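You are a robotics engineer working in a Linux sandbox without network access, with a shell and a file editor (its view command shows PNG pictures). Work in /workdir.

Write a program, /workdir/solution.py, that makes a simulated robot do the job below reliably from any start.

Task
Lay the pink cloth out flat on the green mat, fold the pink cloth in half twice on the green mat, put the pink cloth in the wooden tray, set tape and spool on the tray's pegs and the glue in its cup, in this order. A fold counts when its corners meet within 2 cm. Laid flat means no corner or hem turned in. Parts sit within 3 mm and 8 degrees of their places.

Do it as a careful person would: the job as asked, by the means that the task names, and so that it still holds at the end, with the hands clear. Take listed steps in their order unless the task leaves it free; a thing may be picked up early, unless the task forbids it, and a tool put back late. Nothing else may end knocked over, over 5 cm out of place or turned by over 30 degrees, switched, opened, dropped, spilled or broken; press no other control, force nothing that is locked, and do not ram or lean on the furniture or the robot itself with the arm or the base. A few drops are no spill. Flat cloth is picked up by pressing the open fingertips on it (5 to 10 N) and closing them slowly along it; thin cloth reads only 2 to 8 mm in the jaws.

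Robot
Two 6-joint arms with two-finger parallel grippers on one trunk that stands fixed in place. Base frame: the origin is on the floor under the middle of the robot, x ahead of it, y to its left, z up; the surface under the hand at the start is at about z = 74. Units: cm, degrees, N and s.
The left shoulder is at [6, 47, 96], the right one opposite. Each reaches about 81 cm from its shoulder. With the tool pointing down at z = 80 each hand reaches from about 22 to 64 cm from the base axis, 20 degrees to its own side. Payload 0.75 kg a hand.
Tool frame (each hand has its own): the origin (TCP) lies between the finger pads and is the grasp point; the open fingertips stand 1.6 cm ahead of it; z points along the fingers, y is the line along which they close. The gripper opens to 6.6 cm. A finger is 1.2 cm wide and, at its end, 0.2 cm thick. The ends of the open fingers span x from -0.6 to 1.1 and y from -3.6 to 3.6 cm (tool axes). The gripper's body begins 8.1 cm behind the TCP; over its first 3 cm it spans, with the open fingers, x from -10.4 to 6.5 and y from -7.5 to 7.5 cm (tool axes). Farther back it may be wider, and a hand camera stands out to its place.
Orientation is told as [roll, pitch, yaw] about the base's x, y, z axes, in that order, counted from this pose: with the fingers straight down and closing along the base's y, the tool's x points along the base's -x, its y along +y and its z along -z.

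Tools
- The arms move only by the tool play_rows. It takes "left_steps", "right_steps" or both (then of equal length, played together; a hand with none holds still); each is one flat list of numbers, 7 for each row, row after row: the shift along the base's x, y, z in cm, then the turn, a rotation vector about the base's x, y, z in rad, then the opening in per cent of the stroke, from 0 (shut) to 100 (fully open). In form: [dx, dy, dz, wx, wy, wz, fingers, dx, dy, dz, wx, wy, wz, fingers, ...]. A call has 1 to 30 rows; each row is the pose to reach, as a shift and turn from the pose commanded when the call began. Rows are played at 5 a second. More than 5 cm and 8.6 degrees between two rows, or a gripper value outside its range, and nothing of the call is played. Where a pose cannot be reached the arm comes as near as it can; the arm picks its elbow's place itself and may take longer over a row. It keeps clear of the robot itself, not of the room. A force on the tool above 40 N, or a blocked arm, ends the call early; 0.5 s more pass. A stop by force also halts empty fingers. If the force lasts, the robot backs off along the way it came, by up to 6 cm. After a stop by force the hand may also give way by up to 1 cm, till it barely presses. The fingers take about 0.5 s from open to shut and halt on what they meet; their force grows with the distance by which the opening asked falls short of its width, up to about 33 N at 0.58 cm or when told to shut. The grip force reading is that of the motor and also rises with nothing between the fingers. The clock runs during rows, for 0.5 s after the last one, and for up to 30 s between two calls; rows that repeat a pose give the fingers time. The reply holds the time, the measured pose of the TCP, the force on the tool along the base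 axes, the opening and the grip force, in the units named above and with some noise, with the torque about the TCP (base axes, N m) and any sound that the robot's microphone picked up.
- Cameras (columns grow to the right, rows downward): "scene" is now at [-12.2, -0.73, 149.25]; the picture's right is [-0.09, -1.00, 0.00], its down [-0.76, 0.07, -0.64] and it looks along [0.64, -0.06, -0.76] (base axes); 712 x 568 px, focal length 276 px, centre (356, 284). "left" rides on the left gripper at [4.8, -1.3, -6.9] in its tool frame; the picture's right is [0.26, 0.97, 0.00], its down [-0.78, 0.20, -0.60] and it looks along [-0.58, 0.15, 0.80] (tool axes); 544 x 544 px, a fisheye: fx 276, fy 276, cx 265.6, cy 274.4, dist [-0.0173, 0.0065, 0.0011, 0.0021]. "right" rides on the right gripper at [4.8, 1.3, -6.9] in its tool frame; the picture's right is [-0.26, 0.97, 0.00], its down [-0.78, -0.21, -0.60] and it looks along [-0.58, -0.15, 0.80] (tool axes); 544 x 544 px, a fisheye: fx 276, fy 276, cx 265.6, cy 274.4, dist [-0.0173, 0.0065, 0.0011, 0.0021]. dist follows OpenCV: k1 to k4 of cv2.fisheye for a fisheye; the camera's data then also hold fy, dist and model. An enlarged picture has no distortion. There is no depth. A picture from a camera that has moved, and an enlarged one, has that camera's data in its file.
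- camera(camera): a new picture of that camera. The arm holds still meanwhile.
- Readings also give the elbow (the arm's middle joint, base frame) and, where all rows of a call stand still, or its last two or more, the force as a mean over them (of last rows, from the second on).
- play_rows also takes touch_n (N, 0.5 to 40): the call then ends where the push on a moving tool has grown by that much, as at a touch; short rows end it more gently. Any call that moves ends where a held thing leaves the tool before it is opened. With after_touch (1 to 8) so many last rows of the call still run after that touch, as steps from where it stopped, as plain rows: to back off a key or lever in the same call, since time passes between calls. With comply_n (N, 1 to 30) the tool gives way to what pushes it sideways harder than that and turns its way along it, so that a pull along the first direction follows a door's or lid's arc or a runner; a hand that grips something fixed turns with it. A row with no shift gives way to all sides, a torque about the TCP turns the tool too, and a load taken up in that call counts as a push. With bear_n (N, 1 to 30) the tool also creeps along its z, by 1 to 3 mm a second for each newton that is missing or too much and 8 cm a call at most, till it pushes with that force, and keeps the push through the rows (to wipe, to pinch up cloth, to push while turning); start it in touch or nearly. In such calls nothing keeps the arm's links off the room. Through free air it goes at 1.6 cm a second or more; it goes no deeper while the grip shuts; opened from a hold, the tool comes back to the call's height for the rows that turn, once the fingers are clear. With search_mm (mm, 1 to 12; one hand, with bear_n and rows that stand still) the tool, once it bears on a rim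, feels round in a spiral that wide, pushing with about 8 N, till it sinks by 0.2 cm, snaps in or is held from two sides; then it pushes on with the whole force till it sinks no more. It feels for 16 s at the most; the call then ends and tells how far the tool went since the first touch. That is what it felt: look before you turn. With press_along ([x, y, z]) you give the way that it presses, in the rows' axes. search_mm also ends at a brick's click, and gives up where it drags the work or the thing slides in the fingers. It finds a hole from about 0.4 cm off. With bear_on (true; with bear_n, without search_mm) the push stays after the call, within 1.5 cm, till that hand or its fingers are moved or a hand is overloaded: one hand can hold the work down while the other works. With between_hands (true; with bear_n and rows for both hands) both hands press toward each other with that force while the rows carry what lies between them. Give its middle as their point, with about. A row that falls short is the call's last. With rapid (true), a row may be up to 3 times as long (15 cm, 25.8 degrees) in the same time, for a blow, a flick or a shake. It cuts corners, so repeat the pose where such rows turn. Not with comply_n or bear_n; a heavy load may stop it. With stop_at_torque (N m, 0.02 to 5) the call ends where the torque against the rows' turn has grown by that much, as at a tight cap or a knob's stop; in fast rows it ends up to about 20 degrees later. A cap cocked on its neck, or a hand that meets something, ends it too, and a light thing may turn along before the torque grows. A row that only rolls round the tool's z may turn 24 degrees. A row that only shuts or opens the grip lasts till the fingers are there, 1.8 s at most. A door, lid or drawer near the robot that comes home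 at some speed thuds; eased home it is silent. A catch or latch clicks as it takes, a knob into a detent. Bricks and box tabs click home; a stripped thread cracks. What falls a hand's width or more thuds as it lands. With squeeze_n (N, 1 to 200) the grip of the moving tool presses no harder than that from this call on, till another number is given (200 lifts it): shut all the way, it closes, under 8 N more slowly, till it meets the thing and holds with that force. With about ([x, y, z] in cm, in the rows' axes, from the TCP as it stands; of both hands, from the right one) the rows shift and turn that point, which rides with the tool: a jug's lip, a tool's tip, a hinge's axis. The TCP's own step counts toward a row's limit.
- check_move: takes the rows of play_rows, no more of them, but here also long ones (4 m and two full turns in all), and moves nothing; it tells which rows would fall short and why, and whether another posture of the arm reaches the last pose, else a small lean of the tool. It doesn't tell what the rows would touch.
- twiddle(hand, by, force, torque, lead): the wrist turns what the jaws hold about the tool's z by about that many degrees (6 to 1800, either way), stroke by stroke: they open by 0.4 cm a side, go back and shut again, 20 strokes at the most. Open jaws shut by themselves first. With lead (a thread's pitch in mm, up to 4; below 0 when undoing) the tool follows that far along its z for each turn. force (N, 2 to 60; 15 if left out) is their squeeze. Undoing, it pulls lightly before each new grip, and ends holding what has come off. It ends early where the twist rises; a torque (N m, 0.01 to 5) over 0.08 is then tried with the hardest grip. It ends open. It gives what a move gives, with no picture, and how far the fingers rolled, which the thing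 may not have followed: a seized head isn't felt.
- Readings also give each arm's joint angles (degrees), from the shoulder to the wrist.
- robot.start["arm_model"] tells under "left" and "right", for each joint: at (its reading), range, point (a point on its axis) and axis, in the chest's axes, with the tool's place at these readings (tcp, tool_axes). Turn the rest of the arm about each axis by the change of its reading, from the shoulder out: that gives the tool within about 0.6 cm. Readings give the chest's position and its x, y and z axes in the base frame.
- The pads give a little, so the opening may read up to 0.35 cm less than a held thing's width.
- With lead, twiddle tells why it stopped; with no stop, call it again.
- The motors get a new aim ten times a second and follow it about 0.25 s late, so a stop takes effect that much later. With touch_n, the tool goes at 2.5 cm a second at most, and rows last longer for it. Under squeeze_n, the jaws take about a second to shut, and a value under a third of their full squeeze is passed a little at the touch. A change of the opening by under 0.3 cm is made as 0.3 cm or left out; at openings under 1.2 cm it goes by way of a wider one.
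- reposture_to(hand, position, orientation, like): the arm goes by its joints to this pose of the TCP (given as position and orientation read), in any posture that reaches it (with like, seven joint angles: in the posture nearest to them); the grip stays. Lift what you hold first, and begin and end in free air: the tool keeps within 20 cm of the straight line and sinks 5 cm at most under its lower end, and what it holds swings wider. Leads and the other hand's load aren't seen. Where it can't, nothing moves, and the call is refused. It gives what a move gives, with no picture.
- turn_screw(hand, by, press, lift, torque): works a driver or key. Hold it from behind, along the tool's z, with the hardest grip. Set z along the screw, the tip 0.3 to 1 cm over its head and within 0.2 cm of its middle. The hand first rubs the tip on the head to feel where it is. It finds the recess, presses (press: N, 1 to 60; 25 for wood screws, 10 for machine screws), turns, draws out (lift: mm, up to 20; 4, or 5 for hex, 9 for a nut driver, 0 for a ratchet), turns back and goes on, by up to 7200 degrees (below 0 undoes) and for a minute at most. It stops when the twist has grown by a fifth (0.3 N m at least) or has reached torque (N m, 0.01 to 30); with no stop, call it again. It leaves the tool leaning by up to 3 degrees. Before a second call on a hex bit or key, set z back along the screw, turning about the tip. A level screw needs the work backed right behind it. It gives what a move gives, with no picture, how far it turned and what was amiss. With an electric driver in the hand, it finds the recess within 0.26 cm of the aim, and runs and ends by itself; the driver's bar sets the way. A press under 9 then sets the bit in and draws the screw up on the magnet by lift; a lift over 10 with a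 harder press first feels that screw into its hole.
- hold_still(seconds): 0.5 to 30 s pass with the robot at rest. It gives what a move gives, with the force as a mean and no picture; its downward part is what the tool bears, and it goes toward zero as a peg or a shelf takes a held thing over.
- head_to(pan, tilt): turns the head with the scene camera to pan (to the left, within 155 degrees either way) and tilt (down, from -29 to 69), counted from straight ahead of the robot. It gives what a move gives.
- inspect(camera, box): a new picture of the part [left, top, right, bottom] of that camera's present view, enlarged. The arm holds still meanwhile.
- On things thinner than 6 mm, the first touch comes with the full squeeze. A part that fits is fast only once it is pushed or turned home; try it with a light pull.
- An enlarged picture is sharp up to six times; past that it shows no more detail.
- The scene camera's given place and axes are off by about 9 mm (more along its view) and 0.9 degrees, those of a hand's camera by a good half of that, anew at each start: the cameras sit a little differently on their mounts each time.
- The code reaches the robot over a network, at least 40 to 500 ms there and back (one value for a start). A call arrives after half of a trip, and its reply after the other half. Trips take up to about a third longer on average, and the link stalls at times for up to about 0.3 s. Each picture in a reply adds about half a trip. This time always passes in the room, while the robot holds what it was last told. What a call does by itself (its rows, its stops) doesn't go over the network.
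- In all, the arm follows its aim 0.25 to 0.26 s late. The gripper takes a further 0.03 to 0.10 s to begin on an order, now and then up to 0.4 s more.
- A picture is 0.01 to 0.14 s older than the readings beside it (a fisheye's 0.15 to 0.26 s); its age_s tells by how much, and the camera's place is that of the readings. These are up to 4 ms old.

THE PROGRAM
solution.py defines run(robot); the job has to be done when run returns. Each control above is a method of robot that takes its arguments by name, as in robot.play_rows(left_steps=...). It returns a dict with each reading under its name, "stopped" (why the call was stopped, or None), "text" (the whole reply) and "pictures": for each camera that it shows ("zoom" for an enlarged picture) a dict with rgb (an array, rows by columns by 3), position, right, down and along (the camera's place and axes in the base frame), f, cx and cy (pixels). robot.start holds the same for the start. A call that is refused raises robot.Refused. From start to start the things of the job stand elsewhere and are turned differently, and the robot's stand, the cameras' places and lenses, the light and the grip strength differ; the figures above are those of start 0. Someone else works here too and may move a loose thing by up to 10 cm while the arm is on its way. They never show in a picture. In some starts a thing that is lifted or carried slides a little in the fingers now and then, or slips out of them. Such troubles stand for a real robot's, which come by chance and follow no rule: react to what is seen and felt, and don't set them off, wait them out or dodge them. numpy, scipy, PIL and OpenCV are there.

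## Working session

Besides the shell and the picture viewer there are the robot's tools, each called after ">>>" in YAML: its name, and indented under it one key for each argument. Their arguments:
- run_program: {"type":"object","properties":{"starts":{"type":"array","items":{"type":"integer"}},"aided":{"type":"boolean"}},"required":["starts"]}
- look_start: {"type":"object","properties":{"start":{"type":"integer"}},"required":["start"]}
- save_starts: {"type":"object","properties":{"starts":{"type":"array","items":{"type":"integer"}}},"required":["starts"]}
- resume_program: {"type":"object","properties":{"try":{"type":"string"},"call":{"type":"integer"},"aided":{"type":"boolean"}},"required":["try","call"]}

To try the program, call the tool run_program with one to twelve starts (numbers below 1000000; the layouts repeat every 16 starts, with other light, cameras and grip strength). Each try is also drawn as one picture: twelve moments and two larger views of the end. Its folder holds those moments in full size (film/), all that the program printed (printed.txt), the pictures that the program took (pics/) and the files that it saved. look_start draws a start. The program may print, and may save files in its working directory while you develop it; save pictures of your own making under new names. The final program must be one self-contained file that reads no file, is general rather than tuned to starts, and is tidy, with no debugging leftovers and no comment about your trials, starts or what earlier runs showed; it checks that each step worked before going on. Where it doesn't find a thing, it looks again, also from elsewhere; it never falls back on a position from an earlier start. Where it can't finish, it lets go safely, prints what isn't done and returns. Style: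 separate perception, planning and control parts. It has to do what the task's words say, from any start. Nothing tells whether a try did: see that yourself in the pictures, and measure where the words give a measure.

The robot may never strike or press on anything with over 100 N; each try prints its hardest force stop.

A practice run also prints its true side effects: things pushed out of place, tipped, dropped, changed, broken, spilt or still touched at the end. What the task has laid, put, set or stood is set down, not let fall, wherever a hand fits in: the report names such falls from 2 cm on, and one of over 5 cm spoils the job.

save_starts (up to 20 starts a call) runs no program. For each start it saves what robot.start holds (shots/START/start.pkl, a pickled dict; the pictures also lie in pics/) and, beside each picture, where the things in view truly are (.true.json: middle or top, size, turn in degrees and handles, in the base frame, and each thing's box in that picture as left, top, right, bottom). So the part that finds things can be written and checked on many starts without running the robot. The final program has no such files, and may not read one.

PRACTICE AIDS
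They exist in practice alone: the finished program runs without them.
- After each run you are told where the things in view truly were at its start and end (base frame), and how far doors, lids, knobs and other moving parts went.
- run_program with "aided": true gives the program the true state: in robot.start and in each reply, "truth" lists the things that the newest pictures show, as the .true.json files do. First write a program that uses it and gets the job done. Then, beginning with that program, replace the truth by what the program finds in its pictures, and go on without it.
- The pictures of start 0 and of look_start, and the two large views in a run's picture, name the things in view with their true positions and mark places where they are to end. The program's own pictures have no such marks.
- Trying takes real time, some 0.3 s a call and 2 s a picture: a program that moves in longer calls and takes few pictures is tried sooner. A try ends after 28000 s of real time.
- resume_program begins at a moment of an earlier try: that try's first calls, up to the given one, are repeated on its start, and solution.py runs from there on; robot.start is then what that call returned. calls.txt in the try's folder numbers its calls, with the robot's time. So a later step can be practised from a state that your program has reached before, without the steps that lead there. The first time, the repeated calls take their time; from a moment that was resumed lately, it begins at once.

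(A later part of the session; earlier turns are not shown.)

```bash
cd /workdir; cat src/75_fold.py src/95_job.py
```

```text
class Folder(ClothHands):
    """Folds the open cloth into a strip, and the strip into a packet."""
    STRIP_BERTHS = (7.5, 5.8, 8.6, 6.6)      # where the arch is raised, try by try: not every spot lifts both layers

    def __init__(self, rig, patience):
        super().__init__(rig)
        self.patience = patience

    def checked(self, folds):
        """How the cloth lies, if it is folded truly this often."""
        sheet = Sheet(self.look(), self.rig.mat)
        if (sheet.flaw_as_folded(folds) if folds else sheet.flaw_as_open() / 1.7) > self.patience:
            raise Spoilt(f"the cloth does not lie true after {folds} folds")
        if sheet.extent > MAT_HALF and folds != 1:
            raise Spoilt("the cloth is not on the mat")
        return sheet

    def attempt(self, step, folds):
        """Does a step on the cloth, which is folded this often; again after a mishap that left it so."""
        for tries in range(4):
            sheet = self.checked(folds)
            try:
                return step(sheet, tries)
            except Trouble as trouble:
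                print("folding:", trouble)
                self.put_down()
        raise Spoilt("the cloth could not be picked up")

    def run(self):
        self.attempt(self.fold_once, 0)
        self.attempt(self.fold_again, 1)
        self.checked(2)

    def near_grips(self, sheet, berth):
        grips = [plan_bite(self.rig.room(side), sheet.outline, near_nook(sheet, side), berth) for side in SIDES]
        if not all(grips):
            raise Spoilt("the cloth is out of place")
        return grips

    def fold_once(self, sheet, tries):
        if not self.take(sheet.outline, self.near_grips(sheet, ARCH_BERTH + 1.2 * (tries % 2))):
            raise Trouble("a corner is not in the hand")
        self.turn_over(sheet, self.overhangs(sheet), 0.5, (0.0, -0.4))

    def fold_again(self, strip, tries):
        """Turns the strip lengthwise, takes its near end, and turns that over onto the far end."""
        goal = room_on_mat(self.rig.mat, (46.5, -3.0), (CLOTH / 2, CLOTH / 4))
        if norm(strip.corners.mean(0) - goal) > 2.5 or strip.sides[0] < strip.sides[1]:
            self.turn_strip(strip, goal)
            strip = self.checked(1)
        berth = self.STRIP_BERTHS[tries]
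        if not self.take(strip.outline, [leaning_apart(grip, berth) for grip in self.near_grips(strip, berth)], 1.8):
            raise Trouble("a corner is not in the hand")
        overhangs = self.overhangs(strip)
        self.check_layers(near_nook(strip, "left"), overhangs[0][0])
        self.turn_over(strip, overhangs, 0.8, (0.6, 0.0))

    def turn_strip(self, strip, goal):
        """Slides the strip to the goal, its crease to the right."""
        middle, k = strip.corners.mean(0), int(strip.sides[0] > strip.sides[1])
        way = bearing(strip.middles[k] - strip.middles[k + 2]) % 360.0

        def places(u):
            now = way + u * (180.0 + self.rig.mat.yaw - way)
            return {side: Place(at(middle + u * (goal - middle) + SIGN[side] * (11.0 + 0.3 * u) * toward(now), MAT_Z),
                                now - (260.0 if side == "left" else 90.0)) for side in SIDES}

        self.slide_round(strip.outline, places)

    def overhangs(self, sheet):
        """For each hand that has just taken a near corner, how far that stands out backward and outward."""
        rig, middle = self.rig, sheet.corners.mean(0)
        view, overhangs = rig.table_view(sheet.middles[1], (8.0, sheet.sides[1] / 2 + 5.0)), []
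        for side in SIDES:
            nook, tips = near_nook(sheet, side), rig.tips(side)
            outline = find_cloth(view, middle, 30.0, tips[2])
            seen = outline.overhang(tips[:2], -nook.along, -nook.inward) if outline else None
            overhangs.append(np.array([TAIL, BITE - 0.5]) if seen is None else np.clip(seen, 0.5, (4.5, 3.2)))
        return overhangs

    def check_layers(self, nook, tail):
        """Lifts the left hand's corner a little, to see that no layer stays behind."""
        rig, start = self.rig, self.rig.place("left")
        rig.go("left", start.moved(at(2.0 * nook.along + 1.2 * nook.inward, 5.0)), speed=1.5, settle=1)
        if self.look().depth(start.p[:2] - 0.7 * tail * nook.along) > -2.2:
            rig.go("left", start.moved(at(-0.5 * nook.inward, 0.0)), speed=1.5, settle=1)
            raise Trouble("a layer is not in the hand")

    def turn_over(self, sheet, overhangs, left_weight, excess):
        """Lifts the near end, which draws the cloth straight, sees where the far end then lies, and lays it on that.

        The weight tells how much the left corner counts where both cannot be met. The excess, forward and
        to the left, makes up for what the uppermost layer draws back when the packet is taken to the tray.
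        """
        rig = self.rig
        pair = LeaningPair(rig, toward(rig.mat.yaw))
        pair.span = min(sheet.sides[1], CLOTH) - overhangs[0][1] - overhangs[1][1] - 0.2

        def far_end(sheet):
            """The bar's middle and heading with the held corners on the far ones."""
            across = unit(sheet.corners[0] - sheet.corners[3])
            left, right = (sheet.corners[k] - tail * toward(bearing(across) - 90.0) - SIGN[side] * 0.87 * bite * across
                           for side, k, (tail, bite) in zip(SIDES, (0, 3), overhangs))
            half = unit(left - right) * pair.span / 2
            return left_weight * (left - half) + (1.0 - left_weight) * (right + half) + excess, bearing(half) - 90.0

        goal, heading = far_end(sheet)
        raised = goal - (CLOTH - 3.0) * toward(heading)
        pair.follow(pair.places(pair.middle, 5.0, 15.0), pair.places((pair.middle + raised) / 2, 9.5, 40.0, heading),
                    pair.places(raised, 15.0, 70.0, heading), speed=1.7, settle=2)
        goal, pair.heading = far_end(Sheet(self.look(), rig.mat))
        pair.set_down(goal, ((13.0, 13.0, 100.0), (7.0, 9.5, 125.0)))
        self.release(*SIDES)


class Stower(ClothHands):
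    """Pinches the packet's closed corner, which ties its layers together, and draws it into the tray."""
    SIDE = "right"
    DEPTH = 3.7                  # from the corner to the pinch
    HIGH = 4.6
    # In the tray's frame: x, y, height and heading. The bend swings the trailing packet square to the tray.
    WAY_IN = ((-3.0, 12.0, HIGH, 95.0), (-4.0, -2.0, HIGH, 92.0), (-2.0, -5.5, HIGH, 100.0), (4.0, -6.4, 3.6, 125.0),
              (6.8, -6.5, 1.8, 135.0))

    def run(self):
        rig = self.rig
        way = rig.mat.yaw + 45.0                 # from the closed corner to the packet's middle
        for _ in range(5):
            rig.survey()
            outline = self.look()
            if not outline.is_packet():
                break
            if self.is_stowed():
                return
            try:
                self.take_packet(Sheet(outline, Frame(outline.middle, way - 45.0)))
                try:
                    self.draw_in()
                finally:
                    way = rig.aim[self.SIDE].heading
            except Trouble as trouble:
                print("stowing:", trouble)
            self.put_down()
        self.fetch(self.look())
        raise Spoilt("the cloth does not lie folded in the tray")

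    def is_stowed(self):
        tray = self.rig.tray
        outline = find_cloth(self.rig.table_view(tray.origin, 22.0), tray.origin, 22.0, TRAY_Z + 0.4)
        return bool(outline) and outline.is_packet() and np.abs(tray.to_local(outline.points)).max() < TRAY_HALF - 0.3

    def take_packet(self, packet):
        rig, corner = self.rig, packet.corners[2]
        way = bearing(packet.corners.mean(0) - corner)
        stand = plan_touch(rig.arms[self.SIDE], corner + self.DEPTH * toward(way), way)
        if stand is None or abs(np.abs(rig.tray.to_local(stand.p)).max() - TRAY_HALF) < 3.6:
            raise Trouble("the packet's corner is not free")
        if not self.take(packet.outline, [Grip(self.SIDE, stand.at_height(rig.level_at(stand.p)))]):
            raise Trouble("the packet is not in the hand")

    def draw_in(self):
        """The hand always moves away from the packet, which trails on the table and over the rim."""
        rig, side, start = self.rig, self.SIDE, self.rig.place(self.SIDE)
        middle, (_, y) = start.p[:2] + 8.5 * toward(start.heading), rig.tray.to_local(start.p)
        if y > TRAY_HALF + 10.0:
            turning = wrap(100.0 - start.heading)
            rig.go(side, *[Place(at(middle - (9.2 + 7.0 * u) * toward(start.heading + u * turning), MAT_Z + self.HIGH),
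                                 start.heading + 0.8 * u * turning) for u in (0.3, 0.65, 1.0)], speed=1.5)
            rig.tray = find_tray(rig.table_view(rig.tray.origin, 30.0), rig.tray.origin) or rig.tray
        steps = [step for step in self.WAY_IN[:-1] if step[1] < y - 3.0] + [self.WAY_IN[-1]]
        rig.go(side, *[Place(at(rig.tray.to_base(step[:2]), MAT_Z + step[2]), rig.tray.yaw + step[3]) for step in steps],
               speed=1.4, settle=1)
        rig.fingers([side], 4.5)
        rig.go(side, rig.place(side).moved(7.0 * UP), speed=1.5)

    def fetch(self, outline):
        """Takes a cloth that lies badly in or by the tray back to the mat."""
        rig, side, tray = self.rig, self.SIDE, self.rig.tray
        if np.abs(tray.to_local(outline.points)).max(1).min() > TRAY_HALF + 4.0:
            return
        spots = np.mgrid[-7.0:7.1:1.0, -7.0:30.1:1.0].reshape(2, -1).T
        spots = tray.to_base(spots[np.abs(spots[:, 1] - TRAY_HALF) > 5.0])
        spot = max(spots, key=outline.depth)
        place = plan_touch(rig.arms[side], spot, tray.yaw)
        if place and outline.depth(spot) > 0.0 and self.take(outline, [Grip(side, place.moved(0.6 * UP))]):
            over_mat = Place(at(rig.mat.origin, MAT_Z + 30.0), tray.yaw)
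            rig.go(side, rig.place(side).at_height(over_mat.p[2]), over_mat, over_mat.moved([0.0, -6.0, -26.0]), may_stop=True)
        self.put_down()


# ======================================================================== the whole job

def fold_and_stow(rig, todo):
    """Takes the cloth through its steps; where one fails, the cloth is spread out afresh."""
    steps = list(todo)
    for tries, patience in enumerate((1.0, 1.0, 1.1, 1.2, 1.4, 2.0)):
        todo[:] = steps
        Spreader(rig, folded=tries > 0).run()
        todo.pop(0)
        try:
            Folder(rig, patience).run()
            todo.pop(0)
            Stower(rig).run()
            todo.pop(0)
            return
        except (Spoilt, Trouble) as trouble:
            print("starting over with the cloth:", trouble)
            ClothHands(rig).put_down()
    raise Trouble("the cloth keeps failing")


def run(robot):
    rig = Rig(robot)
    todo = ["lay the cloth out flat", "fold it twice", "put it in the tray", "set tape, spool and glue"]
    try:
        rig.calibrate()
        fold_and_stow(rig, todo)
        Setter(rig).run()
    except (Trouble, robot.Refused) as trouble:
        print(f"gave up ({trouble}); not done: {', '.join(todo)}")
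        rig.let_go_safely()
```

```bash
cd /workdir; sed -n 298,310p src/60_control.py; sed -n 1,60p src/70_spread.py; cat src/55_part_plan.py src/90_parts.py
```

```text
            for side in SIDES:
                x, y, z, spin = near[turns[side][step]]
                p = at(mat.to_base([x, SIGN[side] * y]), z)
                paths[side] = [Place(p, self.arms[side].azimuth(p) + SIGN[side] * spin)]
            self.follow(paths, opening=STROKE, settle=2)
            for side in SIDES:
                self.hand_view(side, learn=True)
        if min(len(arm.sightings) for arm in self.arms.values()) < 2:
            raise Trouble("the hand cameras do not see the mat")
        self.park(*SIDES)
        self.survey()


# ======================================================================== the job: cloth

class ClothHands:
    """Finds the cloth, takes hold of it and lets go of it."""

    def __init__(self, rig):
        self.rig = rig

    def holding(self):
        return [side for side in SIDES if self.rig.holds(side)]

    def look(self):
        """The cloth's outline; where it is missing or cut off, the free hands leave and the view widens."""
        rig, centre = self.rig, np.array([47.0, 12.0])
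        outline = find_cloth(rig.table_view(centre, (27.0, 48.0)), centre, 60.0)
        if outline is None or np.abs(outline.points - centre)[:, 1].max() > 47.0:
            rig.park(*[side for side in SIDES if side not in self.holding()])
            outline = find_cloth(rig.table_view(centre * [1, 0], (40.0, 75.0)), centre * [1, 0], 75.0)
        if outline is None:
            raise Trouble("the cloth is not in view")
        return outline

    def hover(self, outline, places, opening):
        """Takes hands to just over these places, and makes sure that a loose cloth still lies as it did."""
        rig, loose = self.rig, not self.holding()
        rig.follow({side: rig.way_up(side, MAT_Z + 9.0) + [place.moved(9.0 * UP), place.moved(3.0 * UP)]
                    for side, place in places.items()}, opening=opening)
        if loose:
            now = find_cloth(rig.table_view(outline.middle, 32.0), outline.middle, 36.0)
            if now is not None and not outline.holds(now, 1.3):
                raise Trouble("the cloth has been moved")

    def take(self, outline, grips, arch_width=ARCH_WIDTH):
        """Takes the cloth with these grips, which are of one kind; tells whether all their hands hold it."""
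        rig, sides = self.rig, [grip.side for grip in grips]
        self.hover(outline, {grip.side: grip.stand for grip in grips}, PINCH_WIDTH)
        rig.follow({grip.side: [grip.stand.moved(0.5 * UP)] for grip in grips}, speed=1.2, settle=1)
        if grips[0].blade is None:
            rig.gather(sides, 0.0)
            return self.lift(sides, 3.0)
        rig.gather(sides, arch_width)
        self.slip_under(grips)
        return all(rig.holds(side) for side in sides)

    def slip_under(self, grips):
        """Hands that have just raised arches lean over, slide a finger under them, go on to the corners, and shut.

        They go to their corners in turn, since together they would drag the cloth along.
        """
        rig, depth, strokes = self.rig, BITE + 0.3, {}
        for grip in grips:
            edge = grip.nook.point((rig.tips(grip.side)[:2] - grip.nook.xy) @ grip.nook.along, 0.3)
            strokes[grip.side] = Stroke(grip.blade, edge, grip.nook.inward, rig.level_at(edge))
        rig.follow({side: [rig.place(side).moved(4.0 * UP), stroke.place(-3.0, 5.0, 0.0)._replace(roll=stroke.blade.roll / 5)]
                    for side, stroke in strokes.items()}, speed=1.5, opening=ARCH_WIDTH)
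        self.slide_in(strokes, BLADE_WIDTH)
        rig.follow({side: [stroke.place(depth - 0.6, 0.5, BLADE_WIDTH)] for side, stroke in strokes.items()}, speed=0.8)
        for grip in grips:


# ======================================================================== planning: parts

class Room:
    """What stands about the mat, for telling how clear of it one arm's hand and its load stay."""
    DECK = (19.3, 83.6)          # the robot's own deck ends at this x, and is this high

    def __init__(self, arm, tray, standing, other_hand):
        self.arm, self.tray = arm, tray
        self.posts = [(foot, part.radius, foot[2] + part.height) for part, foot in standing.items()]
        self.posts += [(tray.to_base(part.seat), radius, TRAY_Z + part.lip) for part, radius in zip(PARTS, (1.2, 0.5, 2.3))]
        self.posts += [(arm.shoulder, 9.0, arm.shoulder[2]), (other_hand, 8.0, math.inf)]

    def clearance(self, points):
        z = points[:, 2]
        gaps = [np.maximum(np.linalg.norm(points[:, :2] - xy[:2], axis=1) - radius, z - top) for xy, radius, top in self.posts]
        gaps.append(np.maximum(np.abs(self.tray.to_local(points)).max(1) - TRAY_HALF, z - TRAY_RIM_Z))
        gaps.append(np.maximum(points[:, 0] - self.DECK[0], z - self.DECK[1]))
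        return float(np.min(gaps))

    def hand_clearance(self, place, opening):
        fingers = [(x * (0.65 + 0.28 * h), side * (opening / 2 + thick * min(0.25 + 0.38 * h, 2.6)), -h)
                   for h in (0.0, 1.2, 2.5, 4.0, 6.0, 8.0) for x in (-1, 0, 1) for side in (-1, 1) for thick in (0, 1)]
        body = [(x, y * half, -9.7) for x, half in ((-10.7, 3.0), (-7.0, 4.0), (-3.0, 7.5), (0.0, 7.5), (3.0, 7.5))
                for y in (-1.0, -0.5, 0.0, 0.5, 1.0)]
        camera = [(x, y, -7.5) for x in (4.0, 6.2) for y in (-3.0, 0.0, 3.0)]
        return self.clearance(place.p + np.array(fingers + body + camera) @ self.arm.rotation(place).T)

    def grasp(self, part, foot):
        """The grasp from above that stays clearest, is little tilted and needs little turning afterwards."""
        def merit(place):
            clearance = min(self.hand_clearance(place.moved(rise * UP), grasp_opening(part)) for rise in (0.0, 2.0, 4.0))
            return min(clearance, 1.3) - abs(place.tilt) / 60.0 - abs(place.heading - self.tray.yaw) / 200.0

        places = [Place(foot + part.grip * UP, heading, tilt) for heading in range(-105, 106, 15) for tilt in (0, -10, -20)]
        return max(places, key=merit)

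    def route(self, part, start, end):
        """Places that take a held part round whatever stands between, staying low for as long as they can."""
        def clearance(path):
            ring = np.array([at(part.radius * toward(a), z - part.grip) for a in range(0, 360, 30) for z in (0.0, part.height)])
            places = [Place(*(np.add(m, u * np.subtract(n, m)) for m, n in zip(a, b)))
                      for a, b in zip([start] + path, path) for u in np.linspace(0.1, 1.0, 10)]
            return min(min(self.clearance(place.p + ring), self.hand_clearance(place, 2 * part.radius)) for place in places)

        way, options = unit((end.p - start.p)[:2]), []
        for level, aside, back in itertools.product((0.0, 1.5, 7.0), (0.0, 4.0, -4.0, 8.0, -8.0), (5.5, 11.0)):
            via = end._replace(p=at(end.p[:2] - back * way + aside * way[::-1] * [-1, 1], end.p[2] + level))
            for rise in (start.p[2] + 1.3, via.p[2]):
                path = [start.at_height(rise), via._replace(heading=(start.heading + end.heading) / 2), end.moved(level * UP), end]
                options.append((clearance(path[:3]), path))
                if options[-1][0] > 0.8:
                    return path
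        return max(options, key=lambda option: option[0])[1]


def grasp_opening(part):
    return min(2 * part.radius + 1.7, STROKE)


# ======================================================================== the job: parts

class Hold(NamedTuple):
    """A held part's foot and axis in the tool's axes, the foot counted from the fingertips."""
    foot: np.ndarray
    axis: np.ndarray


class Setter:
    """Sets the parts on their pegs and in the cup, with the right hand."""
    SIDE = "right"

    def __init__(self, rig):
        self.rig, self.arm = rig, rig.arms[self.SIDE]

    def is_seated(self, part, foot):
        return foot is not None and norm(self.rig.tray.to_local(foot) - part.seat) < 0.35

    def run(self):
        rig = self.rig
        for _ in range(9):
            try:
                rig.park(self.SIDE)
                rig.survey()
                part = next((part for part in PARTS if not self.is_seated(part, self.find(part))), None)
                if part is None:
                    return
                foot = rig.standing.pop(part)
                self.set(part, foot, rig.room(self.SIDE))
            except Trouble as trouble:
                print("setting:", trouble)
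        raise Trouble("not all parts are in their places")

    def find(self, part):
        """A part's foot; one that the scene camera does not show is looked for with the hand's camera."""
        rig = self.rig
        for spot in rig.tray.to_base([[-17.0, 2.0], [-17.0, -17.0], [-17.0, 17.0], [0.0, -15.0]]):
            if part in rig.standing:
                break
            rig.go(self.SIDE, Place(at(spot, TABLE_Z + 18.0), rig.tray.yaw), opening=STROKE, settle=2)
            rig.spot(rig.hand_view(self.SIDE), part, spot, 16.0)
        if part not in rig.standing:
            raise Trouble(f"the {part.name} is not in view")
        return rig.standing[part]

    def grips(self, part):
        return abs(self.rig.width(self.SIDE) - 2 * part.radius + 0.2) < 0.5

    def set(self, part, foot, room):
        """Takes a part to its seat; if it does not go home there, it is put back where it stood."""
        rig, side = self.rig, self.SIDE
        try:
            hold = self.pick(part, foot, room)
            home = rig.place(side)
            route = room.route(part, home, self.over_seat(part, hold, part.lip + 1.3))
            try:
                rig.go(side, *route[:2], speed=2.0)
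                rig.go(side, *route[2:], speed=2.0, settle=2)
                if not any(self.insert(part, hold) for _ in range(3)):
                    raise Trouble(f"the {part.name} does not go home")
            except Trouble:
                if self.grips(part):
                    rig.go(side, rig.place(side).at_height(route[2].p[2]), route[1], route[0], speed=1.5, settle=1)
                    rig.go(side, home, speed=0.6, touch_n=10.0, may_stop=True)
                raise
        finally:
            rig.fingers([side], max(grasp_opening(part), rig.opening[side]))
            rig.go(side, rig.place(side).moved((part.height - part.grip + 2.0) * UP), speed=1.5, may_stop=True)

    def pick(self, part, expected, room):
        rig, side = self.rig, self.SIDE
        grasp = room.grasp(part, expected)
        above = grasp.at_height(expected[2] + max(part.height, 3.0) + 1.5)
        if part.height > 5.0:
            above = above.moved(at(-3.0 * toward(above.heading), 0.0))
        rig.go(side, above.at_height(TABLE_Z + 15.0), above, opening=STROKE, settle=2)
        foot = refit_part(rig.hand_view(side), part, expected)
        if foot is None:
            raise Trouble(f"the {part.name} is not where it was")
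        grasp = grasp._replace(p=foot + part.grip * UP)
        rig.opening[side] = grasp_opening(part)
        rig.home_in({side: grasp.at_height(foot[2] + part.height + 0.5)}, 0.2)
        rig.go(side, grasp, speed=1.0, settle=1)
        rig.fingers([side], 0.0, 0.0, squeeze_n=part.squeeze)
        if not self.grips(part):
            raise Trouble(f"the {part.name} is not in the hand")
        R = rig.pose(side)[1]
        return Hold((foot - rig.tips(side)) @ R * [1, 0, 1], UP @ R * [1, 0, 1])

    def over_seat(self, part, hold, height):
        """The place at which the held part stands upright, this high over its seat."""
        tilt = math.degrees(math.atan2(-hold.axis[0], -hold.axis[2]))
        place = Place(at(self.rig.tray.to_base(part.seat), TRAY_Z + height), self.rig.tray.yaw, tilt)
        return place.moved(-self.arm.rotation(place) @ hold.foot)

    def sight(self, part, hold):
        """Sees the tray and the held part in one picture; returns how the part is held."""
        rig = self.rig
        view, tips, R = rig.hand_view(self.SIDE), rig.tips(self.SIDE), rig.pose(self.SIDE)[1]
        self.rig.tray = fit_tray(view, self.rig.tray) or self.rig.tray
        foot, axis, share = fit_part(view, part, tips + R @ hold.foot, turn("z", rig.aim[self.SIDE].heading),
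                                     (0.2, 0.05, 0.06, 0.003, 0.02))
        if share < 0.35:
            raise Trouble(f"the {part.name} has shifted in the hand")
        return Hold((foot - tips) @ R, axis @ R)

    def height_over_seat(self, hold):
        return (self.rig.tips(self.SIDE) + self.rig.pose(self.SIDE)[1] @ hold.foot)[2] - TRAY_Z

    def insert(self, part, hold):
        """One try at lowering the part onto its seat; after a miss it is over the seat again."""
        rig, side = self.rig, self.SIDE
        hold = self.sight(part, hold)
        rig.home_in({side: self.over_seat(part, hold, part.lip + 0.3)}, 0.08)
        rig.sink(side, 1.2, touch_n=5.0)
        if self.height_over_seat(hold) > part.lip - 0.55:
            rig.fingers([side], 0.0, 0.0, 0.0, bear_n=6.0, search_mm=3, press_along=DOWNWARD)
        hold = self.sight(part, hold)
        if self.height_over_seat(hold) > part.lip - 0.55:
            rig.go(side, self.over_seat(part, hold, part.lip + 1.0), speed=1.0, settle=2)
            return False
        rig.go(side, self.over_seat(part, hold, 0.0), speed=0.6, settle=1, may_stop=True)
        return True
```

```bash
cd /workdir; cat dev/f1.py dev/hooks.py dev/build.sh; cat dev/harness.py 2>/dev/null; ls dev
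```

```text
_LIMIT = 700
_ZOOM = True
_HANDPICS = False
_INPICS = False
def run(robot):
    rig = Rig(robot)
    rig.calibrate()
    try:
        fold_and_stow(rig, [1, 2, 3, 4])
    except (SystemError, Spoilt, Trouble) as t:
        print("gave up cloth", repr(t))
        ClothHands(rig).put_down()
    if _S["t"] < _LIMIT + 100:
        try: Setter(rig).run()
        except Trouble as t: print("gave up", t); rig.let_go_safely()
np.set_printoptions(precision=2, suppress=True, linewidth=250)
def _tc():
    t = _truth("pink cloth"); return t and np.array(t["own_corners"]) + at(_S.get("shift", np.zeros(2)), -74.3)
def _g(g): return (g.side, "B%+d/%d" % (g.blade.roll, g.blade.heading) if g.blade else "P", g.stand.p[:2], round(g.stand.heading), round(g.stand.tilt), round(float(g.cost), 1))
_wrap(ClothHands, "take", lambda r, w, o, grips, *a, **k: print("  take", [_g(g) for g in grips], "->", r, [w.rig.width(s) for s in SIDES]))
_wrap(Pair, "stretch", lambda r, p, most: print("   stretched %.1f -> %.1f" % (_S["span"], p.span)), lambda p, most: _S.update(span=p.span))
def _stage(w, *a, _n=""):
    if _S["t"] > globals().get("_LIMIT", 1e9) and _n in ("find_diagonal", "lay_from_end"): raise SystemError("time")
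    print("STAGE", _n, [w.rig.width(s) for s in SIDES])
for _c, _ns in ((Spreader, "find_diagonal trail find_end lay_from_end"), (Folder, "fold_once turn_strip take_crease_end turn_over"), (Stower, "take_packet draw_in fetch"), (Setter, "run")):
    for _n in _ns.split(): _wrap(_c, _n, None, lambda w, *a, _n=_n: _stage(w, _n=_n))
_wrap(globals(), "open_ends", lambda r, o, *a: print("   hems", [(round(wrap(bearing(h.second.xy - h.first.xy) - 90.0)), round(float(h.doubt), 1)) for h in find_hems(o)[:4]]))
def _shape(s): return "cover %.3f sides %s diag %s dents %s cham %s ext %.1f mid %s" % (s.cover, s.sides, s.diagonals, s.dents, s.chamfers, s.extent, s.corners.mean(0))
def _flat_after(r, w, s):
    c = _tc(); x = ""
    if c is not None:
        i = [int(np.argmin(np.linalg.norm(c[:, :2] - p, axis=1))) for p in s.corners]; c = c[i]; _S["order"] = i
        x = "TRUE open %s sides %s z %s err %s" % (_truth("pink cloth")["lies_open"], np.linalg.norm(c - np.roll(c, -1, 0), axis=1).round(1), c[:, 2].round(1), (s.corners - c[:, :2]).round(1).tolist())
    if s.cover > 0.6: print("  flat?", r, "flaw %.2f" % s.flaw_as_open(), _shape(s), x)
_wrap(Spreader, "is_flat", _flat_after)
def _fold_after(r, s, folds):
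    c = _tc(); x = ""
    if c is not None:
        c = c[_S.get("order", [0, 1, 2, 3])]; d = np.linalg.norm(c[:, None] - c, axis=2)
        x = "TRUE gap %.1f" % (np.sort(d, 1)[:, 1].max() if folds == 1 else d.max()) + " far-near L %s R %s" % ((c[0] - c[1]).round(1), (c[3] - c[2]).round(1)) + (" L-R %s" % ((c[0] + c[1] - c[2] - c[3]) / 2).round(1) if folds == 2 else "")
    print("  folded?", folds, "flaw %.2f rough %.2f" % (r, s.outline.roughness(s.corners + 2.5 * np.array([unit(s.corners.mean(0) - c) for c in s.corners]), 0.1)), _shape(s), x)
_wrap(Sheet, "flaw_as_folded", _fold_after)
def _zoom(w, *a):
    if not globals().get("_ZOOM"): return
    o = find_cloth(w.rig.table_view(np.array([47.0, -12.0]), (25.0, 45.0)), np.array([47.0, -12.0]), 36.0)
    if o: _save("zoom", w.rig.table_view(o.middle, np.ptp(o.points, axis=0) / 2 + 2.0, 1.0).rgb)
for _c, _n in ((Folder, "turn_over"),): _wrap(_c, _n, lambda r, w, *a: _zoom(w))
def _stowed(r, w, *a):
    c = _tc(); print("STOWED", r, c is not None and "gap %.1f" % np.linalg.norm(c[:, None] - c, axis=2).max(), c is not None and (c[_S.get("order", [0, 1, 2, 3])] - c.mean(0)).round(1).tolist())
    if r: _save("stowed", w.rig.table_view(w.rig.tray.origin, 15.0, 1.0).rgb)
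_wrap(Stower, "is_stowed", _stowed)
_PN = {'tape': 'narrow green tape roll', 'spool': 'copper wire spool', 'glue': 'small white glue bottle'}
def _show_part(view, part, foot, axis, text):
    t = _truth(_PN[part.name]); im = view.rgb.copy(); lean = Rotation.align_vectors([axis], [UP])[0].as_matrix()
    for u in view.pixels(foot + rings_seen(part, part.rims, (view.p - foot) @ lean, 24)[0] @ lean.T): cv2.circle(im, u.round().astype(int).tolist(), 1, (255, 0, 255), -1)
    if _S.get("tray"):
        for u in view.pixels(np.array([at(_S["tray"].to_base(p), TRAY_Z) for p in [(TRAY_NEAR, y) for y in range(-12, 13)] + [(x, y) for x in range(-21, -12) for y in (-12.5, 12.5)]])): cv2.circle(im, u.round().astype(int).tolist(), 1, (0, 255, 255), -1)
    print("   fit", part.name, _save(part.name, im), text, "axis", np.degrees(axis[:2]), "local", _S.get("tray") and _S["tray"].to_local(foot) - part.seat, "z %.2f" % foot[2], "truth", t and (t["centre"], t["tilt"]))
_wrap(globals(), "fit_part", lambda r, view, part, foot, axes, spread: view.lens is not None and spread is not UPRIGHT and _show_part(view, part, r[0], r[1], "moved %s share %.2f" % (r[0] - foot, r[2])))
_wrap(globals(), "refit_part", lambda r, view, part, e: _show_part(view, part, e if r is None else r, UP, "refit %s" % (None if r is None else r - e)))
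def _tray_after(r, view, tray):
    if r: _S["tray"] = r
    if view.lens is not None: print("   tray", r and (r.origin - tray.origin, round(r.yaw - tray.yaw, 2)))
_wrap(globals(), "fit_tray", _tray_after)
_wrap(Rig, "survey", lambda r, w: print("SURVEY", w.tray, [(p.name, w.tray.to_local(f) - p.seat, _truth(_PN[p.name]) and (_truth(_PN[p.name])["centre"], _truth(_PN[p.name])["tilt"])) for p, f in w.standing.items()]))
_wrap(Room, "grasp", lambda r, room, part, foot: print("  grasp", part.name, r, "clear %.2f" % room.hand_clearance(r, grasp_opening(part))))
_wrap(Setter, "pick", lambda r, w, *a: print("  picked", w.rig.width("right"), r))
_wrap(Setter, "insert", lambda r, w, *a: print("  inserted", r))
_wrap(Rig, "sink", lambda r, rig, side, *a, **k: print("     sink", r, rig.tips(side) - rig.aim[side].p, rig.reply[side + "_wrist_force"], rig.width(side)))
def _hand_pic(rig, sides, name):
    if not globals().get("_HANDPICS"): return ""
    keep = _S.get("truth")
    names = [_save(name + "_" + s[0], cv2.resize(View(rig.robot.camera(camera=s)["pictures"][s]).rgb[130:490, 90:450], (300, 300), interpolation=cv2.INTER_AREA)) for s in sides]
    _S["truth"] = keep
    return names
def _st(rig, sides): return [(s[0], rig.tips(s), np.array(rig.reply[s + "_wrist_force"])) for s in sides]
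import random as _random
_rnd = _random.Random(int(_START) + 1000)
def _vary(w, *a):
    if globals().get("_VARY"):
        g = globals(); g.update({k: _rnd.choice(v) for k, v in _VARY.items()})
_wrap(ClothHands, "look", None, _vary)
def _low(rig, side):
    p, R = rig.pose(side); return (p + R @ TIPS - R[:, 1] * np.sign(R[2, 1]) * rig.width(side) / 2 - 0.6 * abs(R[2, 0]) * UP) - [0, 0, MAT_Z]
def _slide_in(self, strokes, width, _f=ClothHands.slide_in):
    rig = self.rig; follow = rig.follow; n = [0]
    def spy(*a, **k):
        r = follow(*a, **k); n[0] += 1
        if n[0] == 1: print("     mouth", _st(rig, strokes), [k.inward for k in strokes.values()], _hand_pic(rig, strokes, "mouth"))
        else: print("     slid", r and "stopped", [(s[0], _low(rig, s) - at(k.point(0.7), k.floor - MAT_Z), round(k.slant()), np.array(rig.reply[s + "_wrist_force"])) for s, k in strokes.items()])
        return r
    rig.follow = spy
    try: _f(self, strokes, width)
    finally: del rig.follow
    print("     vary", {k: globals()[k] for k in globals().get("_VARY", {})})
ClothHands.slide_in = _slide_in
_wrap(Rig, "shut", None, lambda rig, *sides: print("     atcorner", [(s[0], _low(rig, s), rig.tips(s) - rig.aim[s].p) for s in sides], _hand_pic(rig, sides, "in") if globals().get("_INPICS") else ""))
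_wrap(Rig, "untangle", None, lambda rig, side: print("UNTANGLE", side, rig.reply[side + "_joint angles"], rig.tips(side)))
_wrap(ClothHands, "scoop", lambda r, w, *a: print("  scooped", w.rig.width("right")))
def _clear_after(r, rig, paths, *a, **k):
    for s in paths:
        if not r and k.get("settle") and norm(rig.tips(s) - paths[s][-1].p) > 2.5: print("     SHORT", s, paths[s][-1].p, rig.tips(s), rig.reply[s + "_joint angles"])
    if "right" in paths and rig.tray is not None:
        room = rig.room("right"); room.posts = room.posts[:-2]
        c = min(room.hand_clearance(p, rig.opening["right"]) for p in paths["right"])
        if c < 0.3: print("     TIGHT %.1f" % c, [p.p for p in paths["right"]][-2:])
_wrap(Rig, "follow", _clear_after)
def _held(rig, text, save=False):
    if "order" not in _S: return
    v = rig.table_view(np.array([46.0, -4.0]), (21.0, 22.0), 14.0)
    c = _tc()
    if c is None: return
    c = c[_S["order"]]; tips = [rig.tips(s) - [0, 0, 74.3] for s in SIDES]
    strip = norm(tips[0] - tips[1]) < 22
    rel = [c[0] - tips[0], c[1] - tips[0]] if strip else [c[1] - tips[0], c[2] - tips[1]]
    far = [c[3], c[2]] if strip else [c[0], c[3]]
    print("  HELD", text, _save(text, v.rgb) if save else "", "corner-tips", *[r.round(1) for r in rel], "tips", *[t.round(1) for t in tips], "far", *[f.round(1) for f in far], [rig.width(s) for s in SIDES])
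_wrap(Folder, "overhangs", lambda r, w, *a: (print("  overhangs", r), _held(w.rig, "shut", True)))
_wrap(LeaningPair, "set_down", lambda r, p, goal, approach: len(approach) < 4 and (_held(p.rig, "down"), _zoom(p)))
_wrap(Outline, "depth", lambda r, o, xy: __import__("sys")._getframe(2).f_code.co_name == "check_layers" and print("  layers depth", r))
_wrap(LeaningPair, "set_down", None, lambda p, goal, approach: len(approach) < 4 and (_held(p.rig, "raised", True), print("   goal", goal, p.heading, p.span)))
_wrap(Stower, "turn_packet", None, lambda w, *a: _stage(w, _n="turn_packet"))
#!/bin/bash
cd /workdir; cat src/*.py dev/$1.py dev/harness.py > solution.py; python3 -m py_compile solution.py; python3 -m pyflakes solution.py 2>/dev/null | head


# ======================================================================== dev harness
import time as _time, pickle as _pickle, traceback as _tb, os as _os, glob as _glob
np.set_printoptions(precision=1, suppress=True, linewidth=250)
_log = open("log.txt", "a")
_T0 = _time.time()
_S = {"t": 0.0, "n": 0, "call": 0, "pic": 0}
_print = print
_START = _os.getcwd().split("start")[-1]
def print(*a):
    _log.write("[%d %.0fs] " % (_S["call"], _S["t"]) + " ".join("%.2f" % x if isinstance(x, float) else str(x) for x in a) + "\n"); _log.flush()
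class _Robot:
    def __init__(s, r): s._r = r; s.start = r.start; s.Refused = r.Refused
    def __getattr__(s, n):
        f = getattr(s._r, n)
        def g(**k):
            r = f(**k); _S["call"] += 1; _S["t"] = r.get("t", _S["t"])
            if r.get("stopped"): print("   STOP", r["stopped"])
            if n == "play_rows":
                x = [l for l in r["text"].split("\n") if not l.startswith(("left", "right", "chest", "head", "t:", "stop"))]
                if x: print("   TEXT", x)
            if r.get("pictures"):
                _S["truth"] = r.get("truth") or []
            return r
        return g
def _truth(name):
    x = [t for t in _S.get("truth", []) if t["name"] == name]
    return x[-1] if x else None
def _save(name, rgb):
    _S["n"] += 1; n = "d%03d_%s.jpg" % (_S["n"], name); cv2.imwrite(n, np.ascontiguousarray(rgb[..., ::-1]), [1, 88]); return n
def _wrap(owner, name, after=None, before=None):
    if not (name in owner if isinstance(owner, dict) else hasattr(owner, name)): return
    f = owner[name] if isinstance(owner, dict) else getattr(owner, name)
    def g(*a, **k):
        if before: before(*a, **k)
        r = f(*a, **k)
        if after: after(r, *a, **k)
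        return r
    if isinstance(owner, dict): owner[name] = g
    else: setattr(owner, name, g)
def _dump(rig, path="state.pkl"):
    _pickle.dump(dict(arms={s: a.__dict__ for s, a in rig.arms.items()}, mat=tuple(rig.mat), scene=rig.scene.__dict__, shift=_S.get("shift", 0), empty=getattr(rig, "empty", None), tray=rig.tray and tuple(rig.tray), standing={p.name: f for p, f in rig.standing.items()}), open(path, "wb"))
def _restore(robot, run):
    d = _pickle.load(open("/workdir/runs/%s_start%s/state.pkl" % (run, _START), "rb"))
    rig = Rig.__new__(Rig); rig.robot = robot; rig.reply = robot.hold_still(seconds=0.5); rig.arms = {}
    for s in SIDES:
        rig.arms[s] = Arm.__new__(Arm); rig.arms[s].__dict__.update(d["arms"][s])
    rig.mat = Frame(*d["mat"]); rig.scene = View.__new__(View); rig.scene.__dict__.update(d["scene"]); _S["shift"] = d["shift"]
    rig.tray = Frame(*d["tray"]) if d.get("tray") else Frame(rig.mat.to_base([7.0, -37.0]), rig.mat.yaw); rig.standing = {p: d["standing"][p.name] for p in PARTS if p.name in d.get("standing", {})}
    rig.empty = d.get("empty") or {s: 0.0 for s in SIDES}
    rig.lag = {s: np.zeros(6) for s in SIDES}; rig.opening = {s: rig.width(s) if rig.width(s) > 1.0 else 0.0 for s in SIDES}; rig.aim = {}
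    for s in SIDES:
        rig.opening[s] = min(rig.opening[s], STROKE); p, R = rig.pose(s); rig.aim[s] = Place(p, bearing(R[:, 1]) - 90.0)
    _S["rig"] = rig
    return rig
def _draw(o, view, centre, half):
    if half in (36.0, 30.0): return
    top = TopView(view, o.middle if o else centre, 27 if not o or o.area > 400 else 16, MAT_Z + .3, .12 if not o or o.area > 400 else .071)
    im = top.rgb.copy()
    if o:
        for c in o.corners():
            cv2.line(im, *[tuple(top.to_pixels(p).round().astype(int).tolist()) for p in (c.xy, c.xy + 1.5 * c.inward)], (0, 0, 255), 1)
    t = _truth("pink cloth")
    if t:
        for i, c in enumerate(t["own_corners"]):
            u = top.to_pixels(np.array(c[:2]) + _S.get("shift", 0)).round().astype(int).tolist(); cv2.circle(im, u, 4, (255, 255, 0), 1); cv2.putText(im, str(i), (u[0] + 5, u[1]), 0, .4, (255, 255, 0))
    name = _save("scene", im); _S["im"] = (top, im, name)
    print("  look", name, o and "cover %.2f" % (o.area / CLOTH ** 2), t and t["own_corners"], t and t["lies_open"])
_wrap(globals(), "find_cloth", lambda o, view, centre, half, *a, **k: _draw(o, view, centre, half))
def _mark(w, outline, places, opening, *a, **k):
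    top, im, name = _S["im"]
    for p in places.values():
        for k in (1, -1): cv2.circle(im, top.to_pixels(p.p[:2] + k * toward(p.heading + 90.0) * opening / 2).round().astype(int).tolist(), 3, (0, 255, 255), -1)
    cv2.imwrite(name, np.ascontiguousarray(im[..., ::-1]))
_wrap(ClothHands, "hover", None, _mark)
def _cal_after(r, rig):
    t = _truth("green mat"); _S["rig"] = rig
    if t: _S["shift"] = rig.mat.origin - t["top"][:2]
    print("calibrated", rig.mat, _S.get("shift"), [len(a.sightings) for a in rig.arms.values()], getattr(rig, "empty", None)); _dump(rig)
_wrap(Rig, "calibrate", _cal_after)
if _os.path.exists("/workdir/dev/hooks.py"): exec(open("/workdir/dev/hooks.py").read())
_run = run
def run(robot):
    try: _run(_Robot(robot))
    except Exception: print(_tb.format_exc()); _print("EXC", _tb.format_exc()[-200:])
    if "rig" in _S: _dump(_S["rig"])
    print("real time %.0f" % (_time.time() - _T0))
a1.py
a2.py
a3.py
a4.py
a5.py
a6.py
arch.py
b1.py
brief.py
build.sh
cam.py
e1.py
e2.py
e3.py
e4.py
f1.py
grid.py
h1.py
harness.py
hooks.py
last.sh
lib0.py
load.py
m1.py
m2.py
m3.py
mock.py
mont.py
mouths.py
moved.py
p1.py
p2.py
queue
r1.py
r10.py
r11.py
r12.py
r13.py
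r14.py
r2.py
r3.py
r4.py
r5.py
r6.py
r7.py
r8.py
r9.py
slides.py
src_118
src_119
t1.py
t2.py
t3.py
t4.py
t5.py
t6.py
t7.py
t8.py
t9.py
```

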